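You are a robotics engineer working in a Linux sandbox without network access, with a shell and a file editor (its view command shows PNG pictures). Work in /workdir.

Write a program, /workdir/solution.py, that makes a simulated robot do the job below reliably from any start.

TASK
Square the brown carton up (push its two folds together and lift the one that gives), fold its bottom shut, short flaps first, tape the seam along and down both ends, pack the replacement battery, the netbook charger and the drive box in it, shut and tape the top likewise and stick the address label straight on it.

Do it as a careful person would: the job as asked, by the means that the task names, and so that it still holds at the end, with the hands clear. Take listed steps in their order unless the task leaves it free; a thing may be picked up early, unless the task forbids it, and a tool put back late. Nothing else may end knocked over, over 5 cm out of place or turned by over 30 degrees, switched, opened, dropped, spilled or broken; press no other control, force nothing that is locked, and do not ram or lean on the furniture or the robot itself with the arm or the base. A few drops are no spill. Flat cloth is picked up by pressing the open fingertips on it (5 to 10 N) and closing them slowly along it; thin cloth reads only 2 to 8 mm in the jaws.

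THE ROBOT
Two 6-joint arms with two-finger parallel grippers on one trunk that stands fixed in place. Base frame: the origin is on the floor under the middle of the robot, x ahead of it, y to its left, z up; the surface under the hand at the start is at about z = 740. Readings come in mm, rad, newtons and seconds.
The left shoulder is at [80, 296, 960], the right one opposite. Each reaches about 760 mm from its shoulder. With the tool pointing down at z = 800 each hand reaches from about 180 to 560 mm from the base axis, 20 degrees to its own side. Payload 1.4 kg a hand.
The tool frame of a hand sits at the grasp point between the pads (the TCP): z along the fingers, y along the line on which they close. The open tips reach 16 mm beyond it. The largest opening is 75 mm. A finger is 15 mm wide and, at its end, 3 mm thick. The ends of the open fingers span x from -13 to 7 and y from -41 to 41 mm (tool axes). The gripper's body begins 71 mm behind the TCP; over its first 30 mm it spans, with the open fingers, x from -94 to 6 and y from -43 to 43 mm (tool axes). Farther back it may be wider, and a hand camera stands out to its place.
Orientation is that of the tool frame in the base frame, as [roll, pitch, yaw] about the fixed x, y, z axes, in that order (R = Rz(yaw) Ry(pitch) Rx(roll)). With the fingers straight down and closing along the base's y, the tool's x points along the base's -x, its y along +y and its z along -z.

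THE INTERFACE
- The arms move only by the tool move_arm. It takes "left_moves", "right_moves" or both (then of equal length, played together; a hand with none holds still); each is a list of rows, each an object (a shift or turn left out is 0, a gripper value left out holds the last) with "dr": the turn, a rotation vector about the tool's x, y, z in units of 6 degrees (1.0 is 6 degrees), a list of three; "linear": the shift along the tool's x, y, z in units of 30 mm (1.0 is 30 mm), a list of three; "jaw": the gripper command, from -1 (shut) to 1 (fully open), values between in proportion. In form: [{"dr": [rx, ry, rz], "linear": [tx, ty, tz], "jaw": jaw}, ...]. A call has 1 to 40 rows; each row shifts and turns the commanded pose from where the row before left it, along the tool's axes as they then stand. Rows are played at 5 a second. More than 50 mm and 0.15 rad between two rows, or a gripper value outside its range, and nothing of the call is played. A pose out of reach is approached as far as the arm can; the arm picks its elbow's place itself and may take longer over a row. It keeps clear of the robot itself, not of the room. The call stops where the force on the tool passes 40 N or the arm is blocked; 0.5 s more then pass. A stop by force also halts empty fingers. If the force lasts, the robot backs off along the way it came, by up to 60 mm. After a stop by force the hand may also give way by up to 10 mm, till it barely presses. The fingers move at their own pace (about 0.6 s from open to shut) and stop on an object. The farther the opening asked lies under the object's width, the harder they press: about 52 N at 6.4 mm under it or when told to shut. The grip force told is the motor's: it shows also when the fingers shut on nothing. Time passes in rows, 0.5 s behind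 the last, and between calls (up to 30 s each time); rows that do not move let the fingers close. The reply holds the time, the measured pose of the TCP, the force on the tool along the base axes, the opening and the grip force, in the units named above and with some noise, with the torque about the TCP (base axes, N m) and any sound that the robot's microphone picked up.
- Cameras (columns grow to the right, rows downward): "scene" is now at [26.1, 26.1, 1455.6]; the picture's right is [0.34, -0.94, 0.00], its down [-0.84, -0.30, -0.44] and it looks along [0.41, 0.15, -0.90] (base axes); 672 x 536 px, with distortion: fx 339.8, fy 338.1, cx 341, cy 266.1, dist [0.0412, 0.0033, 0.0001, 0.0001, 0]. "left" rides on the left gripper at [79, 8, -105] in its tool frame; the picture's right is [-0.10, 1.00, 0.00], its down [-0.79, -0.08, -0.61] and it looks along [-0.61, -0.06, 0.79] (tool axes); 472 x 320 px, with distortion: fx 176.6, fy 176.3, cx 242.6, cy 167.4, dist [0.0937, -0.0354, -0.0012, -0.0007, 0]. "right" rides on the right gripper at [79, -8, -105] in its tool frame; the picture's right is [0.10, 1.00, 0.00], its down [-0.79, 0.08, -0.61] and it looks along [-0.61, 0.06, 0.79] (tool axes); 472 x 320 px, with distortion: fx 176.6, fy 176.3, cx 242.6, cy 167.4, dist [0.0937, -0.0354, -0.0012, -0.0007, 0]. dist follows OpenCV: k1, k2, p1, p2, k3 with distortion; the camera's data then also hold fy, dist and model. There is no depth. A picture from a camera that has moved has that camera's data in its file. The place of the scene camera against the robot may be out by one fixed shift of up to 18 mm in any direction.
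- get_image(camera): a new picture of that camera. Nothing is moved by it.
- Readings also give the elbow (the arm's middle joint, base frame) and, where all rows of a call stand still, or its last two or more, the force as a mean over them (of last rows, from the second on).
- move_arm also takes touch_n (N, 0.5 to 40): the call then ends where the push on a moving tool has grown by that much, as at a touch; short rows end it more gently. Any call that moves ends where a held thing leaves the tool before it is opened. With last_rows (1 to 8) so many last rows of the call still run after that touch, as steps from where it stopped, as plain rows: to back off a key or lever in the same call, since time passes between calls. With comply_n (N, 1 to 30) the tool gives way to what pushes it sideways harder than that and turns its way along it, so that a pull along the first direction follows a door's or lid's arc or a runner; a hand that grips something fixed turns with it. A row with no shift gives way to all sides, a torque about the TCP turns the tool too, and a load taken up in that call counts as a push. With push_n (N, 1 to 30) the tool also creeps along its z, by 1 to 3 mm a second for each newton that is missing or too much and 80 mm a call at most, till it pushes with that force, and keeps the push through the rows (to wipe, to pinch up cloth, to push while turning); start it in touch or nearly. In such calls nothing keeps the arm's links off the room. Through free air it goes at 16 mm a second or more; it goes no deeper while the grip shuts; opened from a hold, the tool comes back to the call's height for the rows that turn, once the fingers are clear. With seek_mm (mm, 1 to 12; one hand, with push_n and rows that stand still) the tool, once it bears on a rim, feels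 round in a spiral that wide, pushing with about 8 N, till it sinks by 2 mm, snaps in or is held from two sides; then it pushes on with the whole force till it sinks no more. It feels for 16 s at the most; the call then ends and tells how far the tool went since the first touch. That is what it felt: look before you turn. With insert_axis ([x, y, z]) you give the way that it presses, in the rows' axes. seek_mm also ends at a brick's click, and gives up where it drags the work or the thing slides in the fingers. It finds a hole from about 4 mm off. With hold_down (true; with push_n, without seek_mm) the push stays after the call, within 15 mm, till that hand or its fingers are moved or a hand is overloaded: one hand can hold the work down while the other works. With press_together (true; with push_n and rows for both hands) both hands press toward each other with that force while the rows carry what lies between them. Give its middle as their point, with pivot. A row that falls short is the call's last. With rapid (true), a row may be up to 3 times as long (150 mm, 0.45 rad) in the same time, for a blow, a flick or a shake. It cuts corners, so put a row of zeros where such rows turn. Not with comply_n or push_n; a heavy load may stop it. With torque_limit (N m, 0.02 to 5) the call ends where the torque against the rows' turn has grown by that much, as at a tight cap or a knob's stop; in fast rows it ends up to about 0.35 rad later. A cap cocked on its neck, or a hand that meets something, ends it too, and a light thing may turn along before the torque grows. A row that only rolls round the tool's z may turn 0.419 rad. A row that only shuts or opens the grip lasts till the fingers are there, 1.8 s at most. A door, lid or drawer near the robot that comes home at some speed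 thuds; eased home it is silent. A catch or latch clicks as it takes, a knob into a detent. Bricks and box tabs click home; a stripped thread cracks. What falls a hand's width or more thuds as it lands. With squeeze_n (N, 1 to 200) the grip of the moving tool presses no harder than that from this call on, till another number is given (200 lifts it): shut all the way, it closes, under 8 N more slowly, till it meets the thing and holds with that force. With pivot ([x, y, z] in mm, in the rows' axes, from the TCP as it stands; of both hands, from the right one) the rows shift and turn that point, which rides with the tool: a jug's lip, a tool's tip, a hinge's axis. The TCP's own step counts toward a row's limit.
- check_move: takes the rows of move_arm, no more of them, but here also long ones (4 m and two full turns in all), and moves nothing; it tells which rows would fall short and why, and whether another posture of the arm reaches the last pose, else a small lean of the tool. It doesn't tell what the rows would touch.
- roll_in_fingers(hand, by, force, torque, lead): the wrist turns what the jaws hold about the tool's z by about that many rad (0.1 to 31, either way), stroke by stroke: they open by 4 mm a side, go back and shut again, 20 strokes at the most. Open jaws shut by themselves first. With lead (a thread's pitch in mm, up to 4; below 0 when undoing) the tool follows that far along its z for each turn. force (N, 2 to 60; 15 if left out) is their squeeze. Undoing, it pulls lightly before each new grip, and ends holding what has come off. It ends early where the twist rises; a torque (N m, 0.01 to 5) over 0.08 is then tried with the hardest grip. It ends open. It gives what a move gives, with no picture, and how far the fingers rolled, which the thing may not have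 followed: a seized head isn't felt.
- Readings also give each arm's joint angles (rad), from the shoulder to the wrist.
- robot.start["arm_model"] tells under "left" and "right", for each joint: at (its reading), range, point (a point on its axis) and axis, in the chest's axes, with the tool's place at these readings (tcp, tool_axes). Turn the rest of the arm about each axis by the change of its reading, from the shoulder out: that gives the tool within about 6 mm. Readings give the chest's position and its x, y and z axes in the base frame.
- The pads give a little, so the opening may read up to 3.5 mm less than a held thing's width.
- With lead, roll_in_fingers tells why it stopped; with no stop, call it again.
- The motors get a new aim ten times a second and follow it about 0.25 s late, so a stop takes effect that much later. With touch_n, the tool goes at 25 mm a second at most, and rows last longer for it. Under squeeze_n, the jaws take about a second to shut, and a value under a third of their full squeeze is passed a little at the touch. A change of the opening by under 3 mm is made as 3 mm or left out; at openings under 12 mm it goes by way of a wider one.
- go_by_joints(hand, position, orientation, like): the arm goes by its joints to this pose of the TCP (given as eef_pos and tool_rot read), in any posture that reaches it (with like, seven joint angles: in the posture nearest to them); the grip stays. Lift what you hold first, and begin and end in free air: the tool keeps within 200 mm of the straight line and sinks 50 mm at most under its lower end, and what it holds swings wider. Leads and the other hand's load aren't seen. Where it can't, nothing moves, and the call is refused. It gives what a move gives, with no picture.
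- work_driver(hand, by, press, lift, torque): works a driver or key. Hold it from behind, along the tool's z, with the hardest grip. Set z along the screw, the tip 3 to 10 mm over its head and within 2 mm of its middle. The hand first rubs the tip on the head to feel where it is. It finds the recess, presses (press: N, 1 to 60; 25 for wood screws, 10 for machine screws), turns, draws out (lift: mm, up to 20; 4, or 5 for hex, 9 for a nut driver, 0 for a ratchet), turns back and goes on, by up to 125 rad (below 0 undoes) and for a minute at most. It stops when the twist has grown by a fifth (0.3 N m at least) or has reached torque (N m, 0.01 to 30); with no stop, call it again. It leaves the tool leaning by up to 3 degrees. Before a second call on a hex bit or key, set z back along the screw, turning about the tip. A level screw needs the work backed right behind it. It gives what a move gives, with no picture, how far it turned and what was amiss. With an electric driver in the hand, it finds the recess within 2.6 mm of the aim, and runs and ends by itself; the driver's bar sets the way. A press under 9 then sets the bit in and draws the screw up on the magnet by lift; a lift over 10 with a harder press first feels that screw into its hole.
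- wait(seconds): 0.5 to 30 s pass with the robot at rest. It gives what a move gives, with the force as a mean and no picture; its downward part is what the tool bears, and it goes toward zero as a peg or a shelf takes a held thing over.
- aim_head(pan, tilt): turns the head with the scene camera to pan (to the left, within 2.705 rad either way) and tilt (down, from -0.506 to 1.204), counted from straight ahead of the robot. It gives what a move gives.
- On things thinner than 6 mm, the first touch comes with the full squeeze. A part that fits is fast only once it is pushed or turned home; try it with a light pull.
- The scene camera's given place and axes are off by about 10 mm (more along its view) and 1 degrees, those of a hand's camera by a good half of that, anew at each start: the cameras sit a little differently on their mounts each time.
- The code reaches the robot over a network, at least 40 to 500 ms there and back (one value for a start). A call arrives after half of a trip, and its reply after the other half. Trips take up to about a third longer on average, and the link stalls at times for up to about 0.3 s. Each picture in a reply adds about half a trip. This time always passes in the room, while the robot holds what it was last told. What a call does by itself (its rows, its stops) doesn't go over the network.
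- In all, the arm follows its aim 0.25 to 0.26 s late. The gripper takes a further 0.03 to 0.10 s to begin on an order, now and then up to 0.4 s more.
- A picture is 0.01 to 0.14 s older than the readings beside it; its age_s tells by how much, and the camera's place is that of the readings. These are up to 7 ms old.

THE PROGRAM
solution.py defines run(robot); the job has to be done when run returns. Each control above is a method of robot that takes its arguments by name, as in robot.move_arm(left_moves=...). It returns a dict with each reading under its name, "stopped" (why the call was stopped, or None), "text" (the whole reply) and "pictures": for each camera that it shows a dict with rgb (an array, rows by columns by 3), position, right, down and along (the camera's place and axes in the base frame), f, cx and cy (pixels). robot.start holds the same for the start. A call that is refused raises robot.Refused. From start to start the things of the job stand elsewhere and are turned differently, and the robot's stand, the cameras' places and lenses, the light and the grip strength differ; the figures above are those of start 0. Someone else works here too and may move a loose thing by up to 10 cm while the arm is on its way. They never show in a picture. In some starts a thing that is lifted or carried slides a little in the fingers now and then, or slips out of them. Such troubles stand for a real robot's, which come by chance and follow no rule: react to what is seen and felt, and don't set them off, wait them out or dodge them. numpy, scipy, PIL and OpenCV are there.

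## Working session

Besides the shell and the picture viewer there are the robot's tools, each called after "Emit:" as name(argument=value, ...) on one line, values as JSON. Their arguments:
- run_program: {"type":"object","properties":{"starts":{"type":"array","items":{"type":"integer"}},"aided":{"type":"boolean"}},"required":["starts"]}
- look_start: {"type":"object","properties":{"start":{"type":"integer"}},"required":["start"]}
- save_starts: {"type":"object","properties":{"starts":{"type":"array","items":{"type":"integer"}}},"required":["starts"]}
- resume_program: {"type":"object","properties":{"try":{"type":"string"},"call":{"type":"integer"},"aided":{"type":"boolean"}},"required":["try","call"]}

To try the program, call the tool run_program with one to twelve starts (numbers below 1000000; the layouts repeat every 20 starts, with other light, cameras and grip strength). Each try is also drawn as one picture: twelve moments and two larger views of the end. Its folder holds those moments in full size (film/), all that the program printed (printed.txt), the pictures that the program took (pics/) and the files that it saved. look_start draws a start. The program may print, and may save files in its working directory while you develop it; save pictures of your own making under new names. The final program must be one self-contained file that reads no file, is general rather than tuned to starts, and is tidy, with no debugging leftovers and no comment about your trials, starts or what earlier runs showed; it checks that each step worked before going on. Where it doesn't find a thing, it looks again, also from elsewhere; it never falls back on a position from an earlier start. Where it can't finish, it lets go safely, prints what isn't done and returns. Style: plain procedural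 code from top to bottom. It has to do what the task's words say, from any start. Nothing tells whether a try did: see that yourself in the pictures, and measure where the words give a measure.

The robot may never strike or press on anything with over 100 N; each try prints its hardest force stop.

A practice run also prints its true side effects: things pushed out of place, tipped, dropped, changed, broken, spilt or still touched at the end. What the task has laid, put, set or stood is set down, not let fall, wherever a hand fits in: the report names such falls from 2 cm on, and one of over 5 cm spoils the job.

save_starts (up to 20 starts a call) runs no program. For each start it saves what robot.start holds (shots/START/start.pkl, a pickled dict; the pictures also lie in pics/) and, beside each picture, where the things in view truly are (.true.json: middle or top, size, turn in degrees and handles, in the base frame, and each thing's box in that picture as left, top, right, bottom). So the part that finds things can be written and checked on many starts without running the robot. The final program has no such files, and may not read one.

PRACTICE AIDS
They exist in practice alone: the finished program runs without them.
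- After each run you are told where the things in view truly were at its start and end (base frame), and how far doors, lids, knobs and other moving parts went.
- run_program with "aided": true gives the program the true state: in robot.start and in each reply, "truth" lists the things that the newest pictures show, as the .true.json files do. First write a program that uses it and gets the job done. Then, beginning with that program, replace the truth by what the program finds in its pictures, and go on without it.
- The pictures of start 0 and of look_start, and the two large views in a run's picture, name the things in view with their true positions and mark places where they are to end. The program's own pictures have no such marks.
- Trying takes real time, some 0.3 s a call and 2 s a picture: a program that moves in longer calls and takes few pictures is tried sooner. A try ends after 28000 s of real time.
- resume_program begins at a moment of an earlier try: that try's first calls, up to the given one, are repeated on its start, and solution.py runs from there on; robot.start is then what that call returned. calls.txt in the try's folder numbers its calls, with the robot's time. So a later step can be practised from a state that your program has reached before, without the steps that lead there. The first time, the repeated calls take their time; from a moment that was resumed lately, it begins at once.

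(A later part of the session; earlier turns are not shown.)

```bash
cd /workdir; cat src/handle.py src/main.py
```

```text
# ---------------------------------------------------------------- finding, sliding and carrying things

def refit(view, thing, widest):
    """Fit a thing to a view, looking for it farther and farther off. Tells the share of its edges that fit."""
    expected, found = thing.state.copy(), []
    expected[6:8] *= expected[6:8] > 30     # a long flap that is not creased stands straight
    spread = vec(12, 12, 8, 0.01, 4, 4, 8, 8, 3)[:len(expected)]
    all_round = np.arange(-90, 270 if thing.name == "gun" else 90, 7.5)
    for reach, turns in ((0, ()), (35, np.arange(-20, 21, 4)), (125, np.arange(-48, 49, 6)), (300, all_round)):
        if reach <= widest and (not found or max(fit for fit, _ in found) < 0.64):
            thing.state = expected.copy()
            if reach:
                search(view, thing, expected[0] + vec(-reach, reach), expected[1] + vec(-reach, reach), expected[2] + turns)
            fit = adjust([view], [thing], [(thing.state, thing.state.copy(), spread)], (8, 5, 3))[0]
            found.append((fit - min(apart(thing.state, expected), 120) / 1500, thing.state))
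    fit, thing.state = max(found, key=lambda one: one[0])
    if fit<0.6 or len(found)>1 or not callable(thing.model) and fit<0.7: print('   fit',thing.name,view.camera,*['%.2f'%f for f,_ in found],thing.state)
    if fit < 0.42:
        thing.state = expected
    return fit


def seek(name):
    """Look all round for a thing that has fallen or doesn't show: with the head, then with the empty hands."""
    thing, found = things[name], []
    expected = thing.state.copy()
    spots = vec(*expected[:2], TABLE) + grid_of((-120, 0, 120), (-120, 0, 120), (15,))
    empty = [arm for arm in bot.arms.values() if not len(arm.holds)]
    for arm, pose in [(None, None)] + [(arm, pose) for arm in empty for pose in survey_poses(arm, spots, 2)]:
        thing.state = expected.copy()
        park(*[one for one in empty if one is not arm])
        if arm:
            travel(arm, pose)
        found.append((refit(look(arm.side if arm else "scene"), thing, 300), thing.state))
        if found[-1][0] > 0.55:
            break
    fit, thing.state = max(found, key=lambda one: one[0]); print('seek',name,found)
    if fit < 0.42:
        raise Trouble("the %s is not to be seen" % name)
    bot.fallen.discard(name)
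    park(*empty)


def locate(name, camera="scene"):
    """Find a thing anew, also where it has been moved. Tells how far it lay from where it was thought to be.

    Where a hand's camera doesn't show it in its place, the hands make way for the head's, and come back if it is still there."""
    thing = things[name]
    expected = thing.state.copy()
    if camera == "scene" or refit(look(camera), thing, 125) < 0.42 or apart(thing.state, expected) > 20:
        poses = [(arm, arm.goal) for arm in bot.arms.values() if not len(arm.holds)]
        park(*[arm for arm, _ in poses])
        if refit(look("scene"), thing, 300) < 0.42:
            seek(name)
        if camera != "scene":
            if apart(thing.state, expected) > 14:
                return np.inf
            for arm, pose in poses:
                reach(arm, pose)
            thing.state = expected.copy()
            if refit(look(camera), thing, 0) < 0.5 or apart(thing.state, expected) > 18:
                thing.state = expected
    return apart(thing.state, expected)


def tell_apart(state, shapes):
    """Find the carton anew near a state, in that one of some shapes which fits best. A shape is a model and its angles."""
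    park(*bot.arms.values())
    view, found = look("scene"), []
    for model, angles in shapes:
        carton = new_thing("carton", *state[:3], *angles, model=model)
        found.append((refit(view, carton, 125), carton))
    fit, things["carton"] = max(found, key=lambda one: one[0]); print('shapes',[round(f,2) for f,_ in found],things["carton"].state)
    if fit < 0.42:
        locate("carton")


def still_there(name):
    """Whether a thing is where it was, as far as it shows past the arms. If not, it is found anew; a false alarm is kept in mind."""
    thing = things[name]
    expected = thing.state.copy()
    refit(look("scene"), thing, 125)
    seen, thing.state = thing.state, expected
    if min(apart(seen, expected), apart(seen, thing.mirage)) < 12:
        return True
    if locate(name) < 12:
        thing.mirage = seen
    return False


def has_changed(before):
    """Whether the picture shows the carton as it is now thought to be, rather than as it was before. It is found anew."""
    park(*bot.arms.values())
    view, after = look("scene"), things["carton"]
    fit = refit(view, after, 125)
    things["carton"] = before
    if fit < 0.55 and refit(view, before, 125) > max(fit + 0.1, 0.5):
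        return False
    things["carton"] = after
    if fit < 0.42:
        locate("carton")
    return True


def look_round():
    """See whether things are still where they were, and find those that have been moved or have fallen."""
    park(*bot.arms.values())
    for name in list(bot.fallen):
        seek(name)
    view = look("scene")
    for thing in things.values():
        expected = thing.state.copy()
        if thing.name == "carton":
            if refit(view, thing, 125) < 0.42:
                locate("carton")
        elif refit(view, thing, 0) > 0.5 or refit(view, thing, 125) < 0.6 or apart(thing.state, expected) < 12:
            thing.state = expected
        else: print('moved',thing.name,expected,thing.state)


def apart(a, b):
    """The distance between two states, with a degree counted as 1.5 mm."""
    return size((a[..., :3] - b[..., :3]) * vec(1, 1, 1.5))


def tip_pose(point, R, at=TIP):
    return point - apply(R, at), R


def backed(pose, by):
    """A pose drawn back along the fingers."""
    return pose[0] - pose[1][..., 2] * by, pose[1]


def within(frame, pose):
    return frame[0] + apply(frame[1], pose[0]), frame[1] @ pose[1]


def raised(pose, by):
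    return pose[0] + Z * by, pose[1]


def reach(arm, pose):
    travel(arm, pose)
    settle(arm)


def press(arm, path, push, **options):
    """Follow a path in touch with something."""
    return follow((arm, path, push), learn=False, **options)


def leave(*moves):
    """Stop pushing and leave from where the hands have got to. Each move is an arm and its shift."""
    poses = [pose_of(arm) for arm, _ in moves]
    follow(*[(arm, [(p, R)] * 2 + line((p, R), (p + by, R), 12), np.zeros(3)) for (arm, by), (p, R) in zip(moves, poses)], learn=False)


def let_off(arm, by):
    leave((arm, by))


def tools(tilts, turns=30, rolls=30):
    """Tool orientations at these angles from straight down, leaning to all sides and rolled all ways."""
    return np.array([turn(Z, az) @ turn(-Y, tilt) @ turn(Z, roll) @ tool_axes(-Z, X) for tilt in tilts
                     for az in (range(0, 360, turns) if tilt else (0,)) for roll in range(0, 360, rolls)])


def tilt_of(R):
    return np.degrees(np.arccos(np.clip(-R[..., 2, 2], -1, 1)))


def states_between(a, b, step=8.0):
    return a[:3] + (b[:3] - a[:3]) * np.r_[0, eased(int(apart(a, b) / step) + 2)][:, None]


def way_round(a, b, step=8.0):
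    """States along which the standing carton is slid from one to another, on a curve that clears what stays in its place."""
    footprint = balls_of([part(Z * 50, (113, 73, 25), CARD)], 20)
    straight, bulges = states_between(a, b, step), grid_of(range(-90, 31, 30), range(-60, 61, 30), (0,))
    if room_for(straight, footprint)[0].min() > 22:
        return straight
    ways = straight + bulges[:, None] * np.sin(np.linspace(0, np.pi, len(straight)))[:, None]
    return max(ways, key=lambda way: min(room_for(way[1:-1], footprint)[0].min(), on_table(way).min() - 50, 22) - size(way - straight).max() / 20)


def rub(moves, force):
    """Press fingertips on a thing, take it along and leave it. Each move is an arm and its poses."""
    def nearer(arm, end):
        p, R = pose_of(arm)
        return arm.goal[0] + (end[0] - p) * vec(1, 1, 0), turn(Z, np.degrees(rotvec(end[1] @ R.T)[2])) @ arm.goal[1]

    follow(*[(arm, line(arm.goal, raised(path[0], 8), 10)) for arm, path in moves])
    follow(*[(arm, line(arm.goal, path[0], 4) + path[:1] * 2, -Z * force) for arm, path in moves], learn=False)
    follow(*[(arm, path, (unit(path[-1][0] - path[0][0] + 1e-6) / 2 - Z) * force) for arm, path in moves], learn=False)
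    for _ in range(2):
        follow(*[(arm, line(arm.goal, nearer(arm, path[-1]), 4), arm.push) for arm, path in moves], learn=False)
    follow(*[(arm, [pose_of(arm)] * 2, -Z * force * 0.8) for arm, _ in moves], learn=False)
    leave(*[(arm, Z * 50) for arm, _ in moves])


def on_spots(spots, R):
    """The poses of all these orientations with the lowest edge of the fingertips on each of some spots."""
    return tuple(np.concatenate(one) for one in zip(*[tip_pose(spot + Z * 7.5 * np.abs(R[:, 2, :1]), R) for spot in spots]))


def slide(name, goal, spots, jaw, force=5, R=tools((0, 15, 30, 42))):
    """Slide a thing to a goal state by pressing the fingertips on one of some spots of its top."""
    thing = things[name]
    flat = thing.model is MODELS[name]
    poses = on_spots(spots, R[np.abs(R[:, 2, 1]) * jaw < 1])
    for _ in range(3):
        ends = placed(np.array([thing.state[:3], goal[:3]])[:, None], poses)
        ease = {side: np.min([ease_of(arm, raised(ends, z), (name, "table"), NOBODY, jaw) for z in (0, 50)], axis=(0, 1)).clip(None, 20) - tilt_of(poses[1]) / 8
                for side, arm in bot.arms.items()}
        arm = bot.arms[max(SIDES, key=lambda side: ease[side].max())]
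        pose = picked(poses, ease[arm.side].argmax())
        if ease[arm.side].max() < -4:
            raise Trouble("the %s is out of reach" % name)
        park(other(arm))
        arm.jaw = jaw
        reach(arm, raised(placed(thing.state, pose), 50))
        if locate(name, arm.side) > 25 if flat else not still_there(name):
            continue
        way = states_between if flat or thing.model is lying else way_round
        rub([(arm, [placed(state, pose) for state in way(thing.state, goal)])], force)
        thing.state[:3] = goal[:3]; cshow('slid',DBG.aid)
        locate(name, arm.side if flat else "scene")
        if apart(thing.state, goal) < 14:
            break


def item_grips(name, tilts=range(-45, 46, 15), shifts=(0,)):
    """Poses of a hand that holds an item across its width, in the item's frame."""
    flip, tilt, shift = grid_of((1, -1), tilts, shifts).T
    R = turn(Y, tilt) @ tool_axes(-Z, X * flip[:, None])
    height = 4 + 7.5 * np.abs(R[:, 2, 0]) + max(0, 2 * MODELS[name][0][2][2] - 22)
    return tip_pose(np.c_[shift, 0 * shift, height] + R[:, :, 2] * vec(8, 0, 0), R)


def open_for(name):
    return min(75, 2 * MODELS[name][0][2][1] + 20)


def held_balls(model, grip, spacing=28):
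    balls = balls_of(model, spacing)
    return np.c_[(balls[:, :3] - grip[0]) @ grip[1], np.full(len(balls), 2.0)]


def grip_seen(arm, name, grip, cameras):
    """The hand's pose in the frame of what it holds, as some cameras show it: the thing may have slid between the pads."""
    views, (p, R) = [look(camera) for camera in cameras], pose_of(arm)

    def slid(by):
        return shifted(grip, np.r_[grip[1] @ by[:3], grip[1] @ np.radians(by[3:])])

    def model(by):
        at, axes = slid(by)[0], R @ slid(by)[1].T
        return [(p + axes @ (middle - at) - Z * TABLE, axes @ own, *rest) for middle, own, *rest in MODELS[name]]

    thing = SimpleNamespace(model=model, state=np.zeros(9))
    free = [(thing.state, 0, vec(1e-3, 1e-3, 1e-3, 6, 0.7, 5, 0.7, 4, 0.7))] + [(view.nudge, 0, 2 * NUDGE_SPREAD) for view in views]
    fits = adjust(views, [thing], free, (9, 6, 4, 3))
    print('   in hand',name,cameras,np.round(fits,2),thing.state[3:]); DBG.held=thing
    return slid(thing.state[3:]) if max(fits) > 0.4 else grip


def take(arm, name, grip, jaw, widths, squeeze, load):
    """Grip a thing. Tells whether it is in the hand; it is not if it had been moved or the jaws missed it."""
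    thing = things[name]
    arm.jaw = jaw
    reach(arm, backed(placed(thing.state, grip), 55))
    if locate(name, arm.side) > 20:
        return False
    pose = placed(thing.state, grip)
    go(arm, *backed(pose, 30), step=10)
    stopped = go(arm, *pose, step=7, learn=False); brief(arm,'at')
    if not stopped and lag(arm) < 7:
        settle(arm)
    set_jaw(arm, 0, squeeze_n=squeeze)
    print('take',name,arm.side,arm.width)
    if stopped or np.abs(arm.width - widths).min() > 5:
        set_jaw(arm, jaw)
        go(arm, *backed(pose, 55), step=10, learn=False)
        return False
    arm.holds, arm.load = held_balls(MODELS[name], grip), (load[0], (load[1] - grip[0]) @ grip[1])
    arm.held = SimpleNamespace(name=name, state=things.pop(name).state, grip=grip, jaw=jaw, width=arm.width)
    return True


def dropped(arm):
    """Note that what the hand held now lies somewhere under it, on the table or in the open carton. Tells its name."""
    held, carton = arm.held, things["carton"]
    p, R = pose_of(arm)
    axes = R @ held.grip[1].T
    p = p - axes @ held.grip[0]
    origin, carton_axes = frame_of(carton.state)
    inside = carton.model is standing and carton.state[3] < 120 and (np.abs((p - origin) @ carton_axes)[:2] < HALF[:2]).all()
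    if held.name not in ITEMS or not inside:
        new_thing(held.name, *p[:2], np.degrees(np.arctan2(axes[1, 0], axes[0, 0])))
        bot.fallen.add(held.name)
    arm.held, arm.holds, arm.load = None, (), None
    return held.name


def set_down(arm, pose, jaw):
    """Lower what the hand holds from a little above a pose till it rests, and open the jaws."""
    go(arm, *raised(pose, 2), step=6, learn=False)
    arm.load = None
    press(arm, [raised(pose, 1), pose, pose], np.zeros(3))
    arm.held, arm.holds = None, ()
    set_jaw(arm, jaw)


def put_down(arm, goal):
    """Lay what the hand holds on the table."""
    held = arm.held
    travel(arm, raised(placed(goal, held.grip), 40))
    pose = placed(goal, grip_seen(arm, held.name, held.grip, (arm.side,)))
    go(arm, *raised(pose, 20), step=8)
    settle(arm)
    set_down(arm, pose, held.jaw)
    new_thing(held.name, *goal)
    go(arm, *backed(pose, 55), step=10)
    locate(held.name, arm.side); tshow(held.name)


WEIGHTS = {"battery": 3.0, "charger": 1.8, "drive box": 1.3}


def take_item(arm, name, grip):
    half = MODELS[name][0][2]
    return take(arm, name, grip, open_for(name), 2 * half[1:] - 1, 14 if name == "drive box" else 35, (WEIGHTS[name], Z * half[2]))


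def grip_ease(arm, name, states, grips, without=()):
    """The ease of each grip on an item in each state."""
    poses = placed(states[:, None], grips)
    return np.minimum(*[ease_of(arm, pose, ("table",), NOBODY, open_for(name), without + (name,)) for pose in (poses, backed(poses, 55))])


def fetch_nearer(name):
    """Slide an item that no grip reaches to where one does."""
    now, balls = things[name].state, balls_of(MODELS[name])
    states = now + grid_of(range(-135, 76, 15), range(-75, 76, 15), (0,))
    ease = np.min([np.max([grip_ease(arm, name, states, item_grips(name)).max(1) for arm in bot.arms.values()], axis=0),
                   on_table(placed_balls(states, balls)).min(1) + 20] + [
                   gaps(placed_balls(on_way, balls), skip=(name, "table")).min(1) + 5 for on_way in (states, (states + now) / 2)], axis=0)
    slide(name, states[np.argmax(np.minimum(ease, 20) - apart(states, now) / 20)], [Z * 2 * MODELS[name][0][2][2]], 0)


def hindrance(name, states):
    """How much an item lies in the way of later steps, for each of its states."""
    return sum(np.clip(5 - item_gap(name, states, zone) / 7, 0, 5) for zone in bot.needed)


def awkwardness(name, states):
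    """How hard it will be for the left hand to take an item for packing, beside the carton as it then stands."""
    new_thing("open carton", *bot.packing, 94, 0, 0, 0, 0, 0, model=standing)
    ease = [grip_ease(bot.arms["left"], name, states, grips, ITEMS + ("carton",)).max(1) for grips in (bot.packing_grips[name], item_grips(name))]
    del things["open carton"]
    return 5 * (ease[0] < 10) + 8 * (np.maximum(*ease) < 10)


def best_move(name, zone, handy, movable, taker="left"):
    """The best way to put an item down outside a zone: score, arm, grip and goal. The movable items may have to give way."""
    grips, now = item_grips(name), things[name].state
    states = grid_of(np.arange(bot.table[0] + 12, 600, 25), np.arange(bot.table[1] - 14, -400, -24), now[2] + np.arange(-90, 91, 15))
    states = states[(item_gap(name, states, zone) > 16) & (apart(states, now) > 20)]
    spread = placed_balls(states, balls_of(MODELS[name], 50))
    room = gaps(spread, skip=movable + (name, "table")).min(1)
    cost = apart(states, now) / 100 + np.clip(50 - room, 0, 30) / 6 + sum(3 * (thing_gap(spread, things[item]).min(1) < 35) for item in movable)
    cost += 99 * ((room < 20) | (on_table(spread).min(1) < -12)) + (0 if handy else hindrance(name, states))
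    states, cost = (a[np.argsort(cost)[:min(1200, (cost < 99).sum())]] for a in (states, cost))
    if handy:
        cost += sum(40 * (grip_ease(bot.arms[taker], name, states, some, movable).max(1) < 10) for some in (handy, grips))
    else:
        cost += awkwardness(name, states)
    options = [(-np.inf, None, None, None)]
    for arm in bot.arms.values():
        here = np.minimum(grip_ease(arm, name, now[None], grips)[0], 18)
        if here.max() > 2 and len(states):
            some = picked(grips, here > 2)
            ease = np.minimum(grip_ease(arm, name, states, some, movable), here[here > 2])
            score = ease * 0.7 - 100 * (ease < 2) - cost[:, None] - tilt_of(some[1]) / 12
            i, k = np.unravel_index(score.argmax(), score.shape)
            options.append((score[i, k], arm, picked(some, k), states[i]))
    return max(options, key=lambda option: option[0])


def move_item(name, zone, handy=None, movable=()):
    """Put an item down outside a zone; if there is room, also off the places needed later and where it is handy for packing.

    With handy, some grips, it goes where the left hand can take it by one of these, or else at all.
    Where the hand that reaches it finds no such place, it lays it down for the other hand."""
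    for _ in range(6):
        now = things[name].state[None]
        gap = -np.inf if handy else item_gap(name, now, zone)[0]
        score, arm, grip, goal = best_move(name, zone, handy, movable)
        if score < -70 and 1 < gap < (np.inf if arm else 10):
            return
        if arm is None:
            print('fetch',name,things[name].state)
            fetch_nearer(name)
            continue
        print('move',name,round(score),arm.side,things[name].state.round(),goal.round(),tilt_of(grip[1]).round(),movable,gap)
        relayed = score < -70
        if relayed:
            score, arm, grip, goal = best_move(name, NOBODY, item_grips(name), movable, other(arm).side); print('relay',score,goal)
        if score < -70:
            raise Trouble("no room for the " + name)
        before, after = (hindrance(name, state) + 8 * (awkwardness(name, state) > 8) for state in (now, goal[None]))
        if gap > 10 and after > before - 2:
            return
        place = placed_balls(goal, balls_of([part(Z, MODELS[name][0][2] + vec(12, 20, 0), UNSEEN)], 14))
        in_way = [item for item in movable if item_gap(item, things[item].state[None], place) < 10]
        if in_way or movable and grip_ease(arm, name, goal[None], stacked([grip])) < 5:
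            for item in in_way:
                move_item(item, np.vstack([zone, place]))
            movable = ()
            continue
        park(other(arm))
        if take_item(arm, name, grip):
            go(arm, *raised(arm.goal, 45), step=10)
            put_down(arm, goal)
            if not relayed:
                return
    raise Trouble("the %s could not be moved" % name)


def items_after(name):
    return tuple(item for item in ITEMS[ITEMS.index(name) + 1:] if item in things)


def item_gap(name, states, zone):
    """How far an item lies from the low balls of a zone, for each of its states."""
    low = zone[zone[:, 2] - zone[:, 3] < TABLE + 45]
    cells = np.unique((low[:, :2] / 8).round(), axis=0) * 8
    origin, axes = frame_of(states)
    x, y = np.moveaxis(np.abs((cells - origin[:, None, :2]) @ axes[:, :2, :2]) - MODELS[name][0][2][:2], -1, 0)
    return corner_gap(x, y).min(1)


def clear(zone):
    """Move the items out of a zone."""
    for name in ITEMS:
        if name in things and item_gap(name, things[name].state[None], zone)[0] < 10:
            move_item(name, zone)

# ---------------------------------------------------------------- the job

def plan_places():
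    """Choose the places for the work as if the items were not there; they are moved out of the way."""
    real = dict(things)
    for name in ITEMS:
        del things[name]
    bot.work, bot.grip = work_place()
    squaring, gun = squaring_place(), new_thing("gun", *ready_place())
    tipping, bot.packing = tipping_place(bot.work), packing_place()
    bot.packing_grips = packing_grips(bot.packing)
    upturned, upright = landing(squaring, 161, bot.work)[3], landing(on_its_side(tipping), 94, bot.packing)[3]
    bot.needed = [placed_balls(squaring, squaring_space()), placed_balls(tipping, tipping_space()), balls_of(parts_of(gun))]
    bot.needed += [swept(a, facing(a, b), (122, 85, 30)) for a, b in (
        (upturned, bot.work), (bot.work, tipping), (upright, bot.packing), (bot.packing, bot.work))]
    things.update(real)


def make_room():
    """Move the items that lie where the carton will be needed, or where it will bar the way to them, while all are still easy to get at."""
    for name in ITEMS:
        now = things[name].state[None]
        if min(item_gap(name, now, zone)[0] for zone in bot.needed) < 10 or awkwardness(name, now) > 8:
            move_item(name, bot.needed[0], None, items_after(name))


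def square_up():
    for force in (21, 20, 22, 23):
        carton = things["carton"]
        if carton.model is lying:
            clear(placed_balls(carton.state, squaring_space()))
        else:
            make_ready_to_square()
        if open_carton(force):
            return
    raise Trouble("the carton does not open")


def stand_on_end():
    carton = things["carton"]
    if carton.model is lying and not stand_up(bot.work if carton.state[3] > 120 else packing_place()):
        raise Trouble("the jaws missed or lost the carton's flap")


def shut_short_flaps():
    if not fold_short_flaps():
        raise Trouble("a short flap did not go down")


def shut_long_flaps():
    if not fold_long_flaps():
        raise Trouble("a long flap did not go down")


def ready_the_gun():
    turn_gun(ready_place())


def put_the_gun_back():
    turn_gun(bot.home)


STEPS = (("plan the work", plan_places), ("make room", make_room), ("square the carton up", square_up), ("stand it bottom up", stand_on_end),
         ("fold the bottom's short flaps", shut_short_flaps), ("fold the bottom's long flaps", shut_long_flaps),
         ("lay the tape gun ready", ready_the_gun), ("tape the bottom", tape), ("tip the carton over", tip_over),
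         ("stand it upright", stand_on_end), ("pack it", pack), ("fold the top's short flaps", shut_short_flaps),
         ("fold the top's long flaps", shut_long_flaps), ("tape the top", tape), ("put the tape gun back", put_the_gun_back),
         ("stick the label on", label))


def let_go():
    """Bring both hands clear, after putting what they hold back where it came from."""
    for arm in bot.arms.values():
        arm.point = TIP
        if not arm.held and arm.jaw < 5 and 0.5 < arm.width < 9:
            set_jaw(arm, 20)
        here = pose_of(arm)
        if gaps(body(arm, arm.q)).min() < 20:
            let_off(arm, Z * 35 - here[1][:, 2] * 25)
    for arm in sorted(bot.arms.values(), key=lambda arm: bool(arm.held)):
        if arm.held:
            put_down(arm, arm.held.state)
        park(arm)


def attempt(step):
    """Do a step, from a fresh look at the table, and try it again if it goes wrong. Tells whether it is done."""
    for _ in range(3):
        try:
            look_round()
            step()
            return True
        except (Trouble, bot.robot.Refused) as trouble:
            print("Trouble:", trouble)
        with suppress(Trouble, bot.robot.Refused):
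            let_go()
    return False


def run(robot):
    connect(robot)
    try:
        survey()
    except (Trouble, robot.Refused) as trouble:
        print("Nothing is done:", trouble)
        return
    for k, (_, step) in enumerate(STEPS):
        if not attempt(step):
            if step is label and any(len(arm.holds) for arm in bot.arms.values()):
                with suppress(Trouble, robot.Refused):
                    return_label()
            print("Not done:", "; ".join(name for name, _ in STEPS[k:]))
            return
    print("The carton is packed, taped and labelled.")
```

```bash
cd /workdir; cat src/square.py src/tip.py
```

```text
# ---------------------------------------------------------------- squaring the carton up and standing it on end
# In the frame of the flat or lying carton, x runs from its left fold to its right one and the flaps to be shut next
# point along -y.

CAMERA_NEAR = tool_axes(-Z, -Y)
FOLD_JAW = 50.0
OUTER_TIP = vec(0, -FOLD_JAW / 2, 16)       # the finger that bears on the right fold


def at_left_fold(x, z):
    return tip_pose(vec(x - 113, 0, z), turn(Y, -30) @ CAMERA_NEAR)


def at_right_fold(angle, x=0.0, z=0.0):
    """The right hand at the rising fold, when the end walls stand at an angle."""
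    fold = vec(110 + x, 0, z) + 140 * turn(-Y, angle)[:, 0] + np.interp(angle, [0, 90], [0, 3]) * X - np.interp(angle, [20, 90], [0, 4]) * Z
    return tip_pose(fold, turn(Y, np.interp(angle, [20, 90], [18, 3])) @ CAMERA_NEAR, OUTER_TIP)


def pinching(camera_side, hinge, angle):
    """The hand that holds a long flap whose hinge is at a place, with the fingers at an angle down from +y."""
    return backed((hinge, turn(X, -angle) @ tool_axes(Y, X * camera_side)), 35)


def fork_poses(camera_side, rim):
    """The hand before the lying carton's upper flap, with its jaws round it, closing as the carton tilts, and high up."""
    R = pinching(camera_side, Z, 50)[1]

    def at_edge(jaw):
        """The flap's edge rests on the lower pad, and the carton tilts about its far end as the jaws bend the flap."""
        bend = 50 - np.degrees(np.arctan(max(jaw - 3, 0) / 41))
        hinge = Y * (rim - HALF[2]) + turn(X, -0.9 * max(bend - 15, 0)) @ vec(0, -rim, 144.5)
        return hinge + turn(X, -max(bend, 0)) @ vec(0, -FLAP, -1.5) + turn(X, -50) @ vec(0, 25, jaw / 2), R

    around = raised(at_edge(51), 3)
    return [backed((around[0] - turn(X, -50) @ Z * 13, R), 50), around] + [at_edge(jaw) for jaw in np.linspace(32, 0, 10)] + [
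        pinching(camera_side, vec(0, 40, np.hypot(rim, 146) + 52), 56)]


def landing_poses(camera_side, rim):
    """The hand that sets the hanging carton on an edge, lets it come upright about this edge and leaves, in its frame then."""
    arc = [pinching(camera_side, vec(0, -73, 0) + turn(X, 90 - angle) @ vec(0, 144.5, rim), 77) for angle in np.linspace(65, 90, 9)]
    arc = [(p + vec(0, 1.2, 0.5) * k, R) for k, (p, R) in enumerate(arc)]
    return [raised(arc[0], 56)] + arc + [(arc[-1][0] + Z * 42, turn(X, 12) @ arc[-1][1])]


def least_ease(arm, states, poses, jaw, touching=("table",), without=()):
    """The least ease of poses in the carton's frame, for each of its states. The carton and the items don't count."""
    return ease_of(arm, placed(states[:, None], stacked(poses)), touching, NOBODY, jaw, ITEMS + ("carton",) + without).min(1)


def room_for(states, balls):
    """How clear balls in the carton's frame are of what can't be moved, and how many items they meet, for each state."""
    clear, in_way = [], []
    for batch in np.array_split(states, 1 + len(states) * len(balls) // 100000):
        there = placed_balls(batch, balls)
        clear.append(gaps(there, skip=ITEMS + ("carton", "table")).min(1))
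        in_way.append(sum((thing_gap(there, things[name]).min(1) < 19 for name in ITEMS if name in things), np.zeros(len(batch))))
    return np.concatenate(clear), np.concatenate(in_way)


def squaring_space():
    sides = [part((-135, 0, 30), (25, 25, 30), CARD), part((272, 0, 30), (22, 25, 30), CARD), part((0, 160, 130), (113, 45, 15), CARD)]
    return balls_of(MODELS["carton"][:2] + sides + sum((lying([161, 0, 0, 0, 0, skew]) for skew in (60, 30, 0, -45)), []), 40)


def squaring_ease(states):
    """How well the flat carton can be squared up and taken by its flap in each of some states, and how many items are in the way."""
    left, right = bot.arms.values()
    clear, in_way = room_for(states, squaring_space())
    return np.min([clear + 3, least_ease(left, states, [at_left_fold(-8, 2)], 0),
                   least_ease(right, states, [at_right_fold(angle, 6, 8) for angle in (0, 45, 90, 138)], FOLD_JAW),
                   6 + np.maximum(least_ease(right, states, fork_poses(1, 161)[1::3], 58), least_ease(left, states, fork_poses(-1, 161)[1::3], 58))],
                  axis=0), in_way


def squaring_place():
    """A place near the flat carton's where it can be squared up. It is not drawn far over the table's edge."""
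    now = things["carton"].state
    states = now + np.vstack([np.zeros(3), grid_of(range(-120, 121, 15), range(-100, 101, 20), range(-24, 25, 12))])
    ease, in_way = squaring_ease(states)
    ease = np.minimum(ease, 55 + on_table(placed_balls(states, balls_of(MODELS["carton"][:2], 300))).min(1) * (states[:, 0] < now[0]))
    score = np.minimum(ease, 18) - 2 * in_way - apart(states, now) / 25 - 3 * (apart(states, now) > 0)
    return states[score.argmax()]


def shove(goal):
    """Slide and turn the flat carton with the shut fingers of both hands pressed on it. The hands themselves don't turn."""
    carton, rankings = things["carton"], []
    for arm, xs in zip(bot.arms.values(), ((-70, -30, 10), (130, 170, 210))):
        p, R = on_spots(grid_of(xs, (-28, 28), (9,)), tools((0, 15, 30), 45, 45))
        poses = placed(np.array([carton.state, goal]), (p[:, None], R[:, None]))[0], np.stack([frame_of(carton.state)[1] @ R] * 2, 1)
        ease = np.min([ease_of(arm, raised(poses, z), ("carton", "table"), NOBODY, 0) for z in (0, 50)], axis=(0, 2))
        score = ease.clip(None, 22) - tilt_of(R) / 6 - np.abs(p[:, 0] - xs[1]) / 40
        best = np.argsort(-score)[:40]
        rankings.append(([(p[k], R[k]) for k in best], score[best], body(arm, joints_for(arm, *picked(poses, best))[0], 0)))
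    score, poses = best_pair(*rankings)
    print('shove',carton.state,goal,round(score),[(p.round(),tilt_of(R).round()) for p,R in poses])
    if score < -4:
        raise Trouble("the flat carton is out of reach")
    for arm, pose in zip(bot.arms.values(), poses):
        arm.jaw = 0
        reach(arm, raised(placed(carton.state, pose), 50))
    if locate("carton", "right") < 25:
        rub([(arm, [(placed(state, pose)[0], arm.goal[1]) for state in states_between(carton.state, goal)])
             for arm, pose in zip(bot.arms.values(), poses)], 5)
        carton.state[:] = goal; cshow('shoved',DBG.aid)
        locate("carton", "right")


def make_ready_to_square():
    """Bring the flat carton to where it can be squared up, and clear the items from there."""
    carton = things["carton"]
    for _ in range(3):
        place = squaring_place()
        clear(placed_balls(place, squaring_space()))
        if apart(place, carton.state) < 1:
            return
        shove(place)
        if apart(place, carton.state) < 12:
            return


def closed_in(state):
    """By how much the hands are nearer each other than they would be on the folds."""
    left, right = bot.arms.values()
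    return (right.goal[0] - pose_of(right)[0] - left.goal[0] + pose_of(left)[0]) @ frame_of(state)[1][:, 0]


def raise_fold(state, last, level):
    """From an angle of the end walls, take the right fold up and press it far over, so that they spring back square.

    Tells whether the fold came along; it does not where the carton rises as a whole."""
    left, right = bot.arms.values()
    axes = frame_of(state)[1]
    along = axes[:, 0]

    def arc(first, end, step=2.5):
        return [placed(state, at_right_fold(angle, 0, level)) for angle in np.arange(first, end + step / 2, step)]

    for angle, push, down in ((15, 14, 0), (25, 8, 0), (35, 7, 0), (45, 6, 0), (70, 5, 0), (90, 5, 0.6), (100, 6, 2)):
        if angle < last + 2.5:
            continue
        way, path = axes @ unit(unit(-220 * X - 140 * turn(-Y, angle)[:, 0]) - Z * down), arc(last + 2.5, angle)
        follow((left, [left.goal] * len(path), -along * push * (way @ along)), (right, path, way * push), learn=False)
        last = angle
        cshow('th%d'%angle,DBG.aid); brief(right); brief(left)
        if angle <= 45 and not -14 < closed_in(state) < 25:
            return False
    let_off(left, -along * 25 + Z * 40)
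    go(left, left.goal[0] - along * 90 + Z * 70 - X * 40)
    press(right, arc(102.5, 137.5), -Z * 5)
    cshow('over',DBG.aid); brief(right)
    call("wait", seconds=3)
    press(right, arc(135, 92.5, -2.5), -Z)
    let_off(right, along * 15 + Z * 50)
    return True


def push_folds(state, force):
    """Push the folds together and lift the right one. Tells whether it gave, so that the carton is squared."""
    left, right = bot.arms.values()
    along = frame_of(state)[1][:, 0]

    def both(left_pose, right_pose, force=0.0, hold=0, down=0):
        ends = placed(state, left_pose), placed(state, right_pose)
        follow(*[(arm, line(arm.goal, end, 4) + [end] * hold, along * force * way - Z * down)
                 for arm, end, way in zip((left, right), ends, (1, -1))], learn=False, rest=2)

    def height(arm):
        p, R = pose_of(arm)
        return (p + R @ arm.point)[2] - TABLE

    follow((left, line(left.goal, placed(state, at_left_fold(-7, 15)), 10)), (right, line(right.goal, placed(state, at_right_fold(0, 7, 15)), 10)))
    settle(left, right)
    both(at_left_fold(-8, -7), tip_pose(vec(259, 0, -8), turn(Y, 24) @ CAMERA_NEAR, OUTER_TIP), 0, 2, 3); print('   touch',height(left),height(right))
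    low, high = height(left) + 0.6, height(right) + 8.5
    both(at_left_fold(-7, low + 4), at_right_fold(0, 7, high + 3))
    both(at_left_fold(-6, low), at_right_fold(0, 6, high))
    settle(left, right, within=1.0); print('   at',height(left),height(right))
    for push, lift in ((6, 0), (force - 1, 0), (force, 10), (force, 20)):
        both(at_left_fold(0, low), at_right_fold(0, 0, high + lift), push, 2)
        cshow('lift %.0f h %.1f %.1f'%(closed_in(state),height(left),height(right)),DBG.aid)
        if closed_in(state) > 25:
            break
    else:
        if raise_fold(state, 10, high - 6.5):
            return True
    follow(*[(arm, [pose_of(arm)] * 3, np.zeros(3)) for arm in (left, right)], learn=False)
    go(right, *placed(state, at_right_fold(0, 5, high)), step=6, learn=False)
    leave((right, along * 12 + Z * 45), (left, -along * 12 + Z * 45))
    return False


def open_carton(force):
    """Square the carton up from how it lies. Tells whether that is done."""
    left, right = bot.arms.values()
    carton = things["carton"]
    flat = carton.model is not lying
    angle = 0 if flat else min(90 - carton.state[8], 85)
    left.jaw, right.jaw, right.point = 0, FOLD_JAW, OUTER_TIP
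    for _ in range(3):
        reach(left, placed(carton.state, at_left_fold(-8 if flat else -30, 45)))
        reach(right, placed(carton.state, at_right_fold(angle, 8 if flat else 14, 45)))
        if locate("carton", "right") < 20 if flat else still_there("carton"):
            break
    state = carton.state[:3].copy()
    if not flat:
        follow((left, line(left.goal, placed(state, at_left_fold(-4, 4)), 5)),
               (right, line(right.goal, placed(state, at_right_fold(angle, 4, 0)), 5)), learn=False)
    squared = push_folds(state, force) if flat else raise_fold(state, angle, 0)
    if not squared and not flat:
        leave((right, Z * 45), (left, Z * 45))
    right.point = TIP
    tell_apart(state, [(None, ())] + [(lying, (161, 0, 0, 0, 0, skew)) for skew in (3, 20, 40, 60)])
    return squared and things["carton"].model is lying and things["carton"].state[8] < 12


def swept(a, b, half):
    """Balls all over a box round the standing carton, on its way from one state to another."""
    return placed_balls(way_round(a, b, 16), balls_of([part(Z * half[2], half, CARD)])).reshape(-1, 4)


def facing(state, goal):
    """The goal, turned by half turns to lie as near as can be to a state."""
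    return np.concatenate([goal[:2] + 0 * state[..., :2], state[..., 2:3] + (goal[2] - state[..., 2:3] + 90) % 180 - 90], -1)


def landing(state, rim, wish):
    """How and where the lying carton is best stood up, near a wished state: ease, arm, side of its camera, state."""
    ends = np.vstack([grid_of(range(290, 451, 20), range(-140, 221, 20), 15 * (round(state[2] / 15) + np.arange(-8, 9))), facing(state, wish)])
    footprint = balls_of([part(Z * 30, (113, 73, 30), CARD)], 60)
    room, in_way = room_for(ends, footprint)[0], room_for(ends, balls_of([part(Z * 15, (116, 86, 1), CARD)], 35))[1]
    room = np.minimum(room, on_table(placed_balls(ends, footprint)).min(1) - 5)
    room = np.minimum(room, room_for((ends + state) / 2, balls_of([part(Z * 60, (113, 100, 35), CARD)], 60))[0])
    room = np.minimum(room, box_gap(placed_balls(ends, np.array([(-113, -135, 150, 0), (113, -135, 150, 0)])), CHEST).min(1))
    if rim > 120:
        room = np.minimum(room, folding_ease(ends, rim) - 3)
    cost = apart(ends, facing(ends, wish)) / (80 if rim > 120 else 12) + np.abs(ends[:, 2] - state[2]) / 60 + 3 * in_way
    options = []
    for arm in bot.arms.values():
        for camera_side in (1, -1):
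            poses = landing_poses(camera_side, rim)
            ease = np.minimum(room, least_ease(arm, state[None], fork_poses(camera_side, rim), 58) + 8)
            ease = np.minimum(ease, least_ease(arm, ends, poses[::3], 42))
            ease = np.minimum(ease, least_ease(arm, (ends + state) / 2, poses[:1], 3))
            score = np.minimum(ease, 12) - cost
            options.append((score.max(), ease[score.argmax()], arm, camera_side, ends[score.argmax()]))
    return max(options, key=lambda option: option[0])[1:]


def forking_place():
    """A place near the lying carton's where its upper flap is in easy reach."""
    now = things["carton"].state
    states = now[:3] + grid_of(range(-120, 121, 20), range(-120, 121, 20), range(-45, 46, 15))
    ease = np.max([least_ease(arm, states, fork_poses(camera_side, now[3])[::3], 58) for arm in bot.arms.values() for camera_side in (1, -1)], axis=0)
    ease = np.minimum(ease, room_for(states, balls_of(lying(now[3:]), 60))[0])
    return states[np.argmax(np.minimum(ease, 12) - apart(states, now) / 25)]


def with_jaws(arm, path, first, last):
    """Follow a path while the jaws go from one width to another, and go on if the flap rattles between them."""
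    widths, done = np.linspace(first, last, len(path)), 0
    arm.jaw = last
    for _ in range(6):
        if not follow((arm, path[done:]), ramp=widths[done], learn=False, rest=2, squeeze_n=200):
            break
        done = max(done, np.argmin([size(p - arm.goal[0]) for p, _ in path]))
    if DBG.aid: flapshow(arm)


def stand_up(wish):
    """Take the lying carton by its upper flap and stand it with this flap on top. Tells whether it worked."""
    carton = things["carton"]
    rim = carton.state[3]
    for _ in range(4):
        ease, arm, camera_side, end = landing(carton.state[:3], rim, wish)
        print('landing',ease,arm.side,camera_side,end)
        if ease < 2:
            slide("carton", forking_place(), [vec(x, 0, 146) for x in (-40, 0, 40)], 75, 3)
            continue
        clear(swept(end, end, (116, 86, 30)))
        park(other(arm))
        arm.jaw = 60
        reach(arm, placed(carton.state, fork_poses(camera_side, rim)[0]))
        if still_there("carton"):
            break
    else:
        raise Trouble("the lying carton's flap is out of reach")
    state = carton.state[:3] + np.r_[frame_of(carton.state)[1][:2, 0] * 143 * np.sin(np.radians(carton.state[8])), 0]
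    before, around, *closing, high = [placed(state, pose) for pose in fork_poses(camera_side, rim)]
    above, *arc, away = [placed(end, pose) for pose in landing_poses(camera_side, rim)]
    before = raised(before, -np.clip(carton.state[7], 0, 20))
    go(arm, *before, step=8)
    settle(arm, within=4)
    follow((arm, line(before, backed(before, -22), 8) + line(backed(before, -22), around, 6)))
    settle(arm)
    with_jaws(arm, line(around, closing[0], 3), 60, 32)
    with_jaws(arm, closing, 32, 0)
    cshow('shut',DBG.aid); print(arm.width)
    if not 1 < arm.width < 8:
        with_jaws(arm, closing[::-1] + [around], 0, 60)
        go(arm, *backed(around, 50), step=8)
        return False
    for pose, step in ((high, 6), (above, 10), (raised(arc[0], 34), 8)):
        if go(arm, *pose, step=step) and arm.width > 1:
            go(arm, *pose, step=step)
        if arm.width < 1:
            end = np.r_[arm.goal[0][:2], state[2] if pose is high else end[2]]
            let_off(arm, Z * 40)
            break
    else:
        settle(arm)
        cshow('hang',DBG.aid)
        go(arm, *arc[0], step=6, learn=False)
        cshow('touch',DBG.aid); brief(arm)
        with_jaws(arm, arc, 8, 42)
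        cshow('down',DBG.aid); brief(arm)
        go(arm, *away, step=10)
    new_thing("carton", *end, rim, 0, 0, 0, 0, 0, model=standing)
    return has_changed(carton)

# ---------------------------------------------------------------- tipping the carton on its side
# It tips toward +y of its frame. One hand pushes high up; the other first blocks its foot and then lets it down its fingers.


def tipped(angle, y, z):
    """A point of the carton, measured from the edge on which it turns, when it has tipped by an angle."""
    return Y * HALF[1] + turn(-X, angle) @ vec(0, y, z)


def pushing(angle):
    return tipped(angle, -2 * HALF[1] - 3, 142)


def catching(angle):
    return tipped(angle, np.interp(angle, [0, 16, 23, 36, 50], [6, 6, 17, 22, 4]), np.interp(angle, [18, 34, 50], [24, 120, 134]))


def tipped_carton(angle):
    return [part(tipped(angle, -HALF[1], 82), (113, 73, 82), CARD, axes=turn(-X, angle))]


def tipping_arms(state):
    """The arm that pushes and the one that catches."""
    return list(bot.arms.values())[::-1 if frame_of(state)[1][1, 1] > 0 else 1]


def tipping_tools(state):
    pusher, catcher = tipping_arms(state)
    pushes = [(tipped_carton(angle), pushing(angle)) for angle in (0, 18, 24, 42, 42, 42)]
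    catches = [(tipped_carton(angle), point) for angle, point in (
        (0, catching(0)), (21, catching(18)), (28, catching(24)), (40, catching(50)), (0, catching(85)), (0, catching(85) + Y * 55))]
    return best_pair(ranked_tools(pusher, state, pushes, Y - Z), ranked_tools(catcher, state, catches, -Y - Z * 0.7, tools((45, 52, 60), 15)))


def tipping_space():
    return balls_of([part((0, 82, 30), (113, 155, 30), CARD), part((0, 290, 15), (45, 55, 15), CARD)], 40)


def on_its_side(state):
    return state[..., :3] + frame_of(state)[1][..., 1] * (HALF[1] + FLAP + HALF[2])


def tipping_place(now):
    """A state near the carton's from which it can be tipped, and then taken by its flap."""
    states = now[:3] + np.vstack([grid_of(range(-160, 41, 20), range(-180, 181, 20), np.arange(-30, 31, 10) + half) for half in (0, 180)])
    cost = apart(states, facing(states, now)) / 25 + 4 * (apart(states, facing(states, now)) > 1)
    clear, in_way = room_for(states, tipping_space())
    ease = np.min([clear - 8, room_for((states + facing(states, now)) / 2, balls_of([part(Z * 30, (113, 73, 30), CARD)], 60))[0],
                   on_table(placed_balls(states, balls_of([part(Y * 82, (113, 155, 1), CARD)], 400))).min(1) - 8], axis=0)
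    states, cost, ease, in_way = (a[ease > 0] for a in (states, cost, ease, in_way))
    fork = [least_ease(arm, on_its_side(states), fork_poses(side, 94)[::3], 58) for arm in bot.arms.values() for side in (1, -1)]
    score = np.minimum(np.minimum(ease, np.max(fork, axis=0) - 5), 15) - cost - 3 * in_way
    best = np.argsort(-score)[:14]
    k=best[np.argmax([score[k] + min(tipping_tools(states[k])[0], 14) for k in best])]; print('tipping',states[k],'score %.0f way %d tools %.0f'%(score[k],in_way[k],tipping_tools(states[k])[0]))
    return states[best[np.argmax([score[k] + min(tipping_tools(states[k])[0], 14) for k in best])]]


def tape_is_on_top(carton):
    """Whether the carton still stands bottom up: lying, it has nearly the same outline, but no strip on top that is redder than the card."""
    view, tipped_one = look("scene"), things.pop("carton")
    refit(view, carton, 125)
    things["carton"] = tipped_one
    origin, axes = frame_of(carton.state)
    points = origin + grid_of(range(-90, 91, 15), (-52, 0, 52), (164,)) @ axes.T
    red = sample(view.colours, project(view, camera_pose(view), points))[:, 2].reshape(-1, 3)
    return np.median(red[:, 1] - red[:, ::2].max(1)) > 0.07


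def tip_over():
    """Slide the upturned carton to where there is room, and lay it on its side."""
    carton = things["carton"]
    if carton.model is lying:
        return
    for trial in range(5):
        state = tipping_place(carton.state)
        goal = facing(carton.state, state)
        if apart(goal, carton.state) > 1 and trial < 3:
            clear(np.vstack([swept(carton.state, goal, (113, 73, 30)), placed_balls(state, tipping_space())]))
            trailing = 25 * unit(carton.state[:2] - goal[:2] + 1e-6) @ frame_of(goal)[1][:2, :2]
            slide("carton", goal, [vec(*trailing, 164)], 75, 4)
            continue
        state = facing(state, carton.state)
        clear(placed_balls(state, tipping_space()))
        hands = list(zip(tipping_arms(state), tipping_tools(state)[1], (pushing, catching)))
        for (arm, R, point), off in zip(hands, (-22, 22)):
            arm.jaw = 0
            reach(arm, placed(state, tip_pose(point(0) + Y * off, R)))
        if still_there("carton"):
            break
    else:
        raise Trouble("the carton does not stay in its place")
    (pusher, pusher_R, _), (catcher, catcher_R, _) = hands
    checkpoint('t'); print([(R[:,2].round(1),R[:,0].round(1)) for _,R,_ in hands])
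    go(catcher, *tip_path(state, catcher_R, [catching(0)])[0], step=6)
    go(pusher, *tip_path(state, pusher_R, [pushing(0) - Y * 5])[0], step=6)
    settle(pusher, catcher)
    for a, b in ((0, 18), (18, 34), (34, 43)):
        angles = np.arange(a, b, 1.5) + 1.5
        follow((pusher, tip_path(state, pusher_R, map(pushing, angles))),
               (catcher, tip_path(state, catcher_R, map(catching, np.interp(angles, [0, 30, 40], [0, 30, 50])))), learn=False)
        cshow('tip%d'%b,DBG.aid); brief(pusher); brief(catcher)
    follow((catcher, tip_path(state, catcher_R, map(catching, np.arange(52, 86, 2.5)))), learn=False)
    cshow('low',DBG.aid); brief(catcher)
    follow((catcher, tip_path(state, catcher_R, [catching(85) * vec(1, 1, 0) + vec(0, y, 6) for y in range(4, 61, 4)])), learn=False)
    cshow('out',DBG.aid); brief(catcher)
    new_thing("carton", *on_its_side(state), 94, 0, 0, 0, 0, 0, model=lying)
    follow(*[(arm, line(arm.goal, raised(backed(arm.goal, 30), 30))) for arm in (pusher, catcher)])
    park(pusher, catcher)
    if tape_is_on_top(carton):
        things["carton"] = carton
        raise Trouble("the carton did not tip over")
    locate("carton")
```

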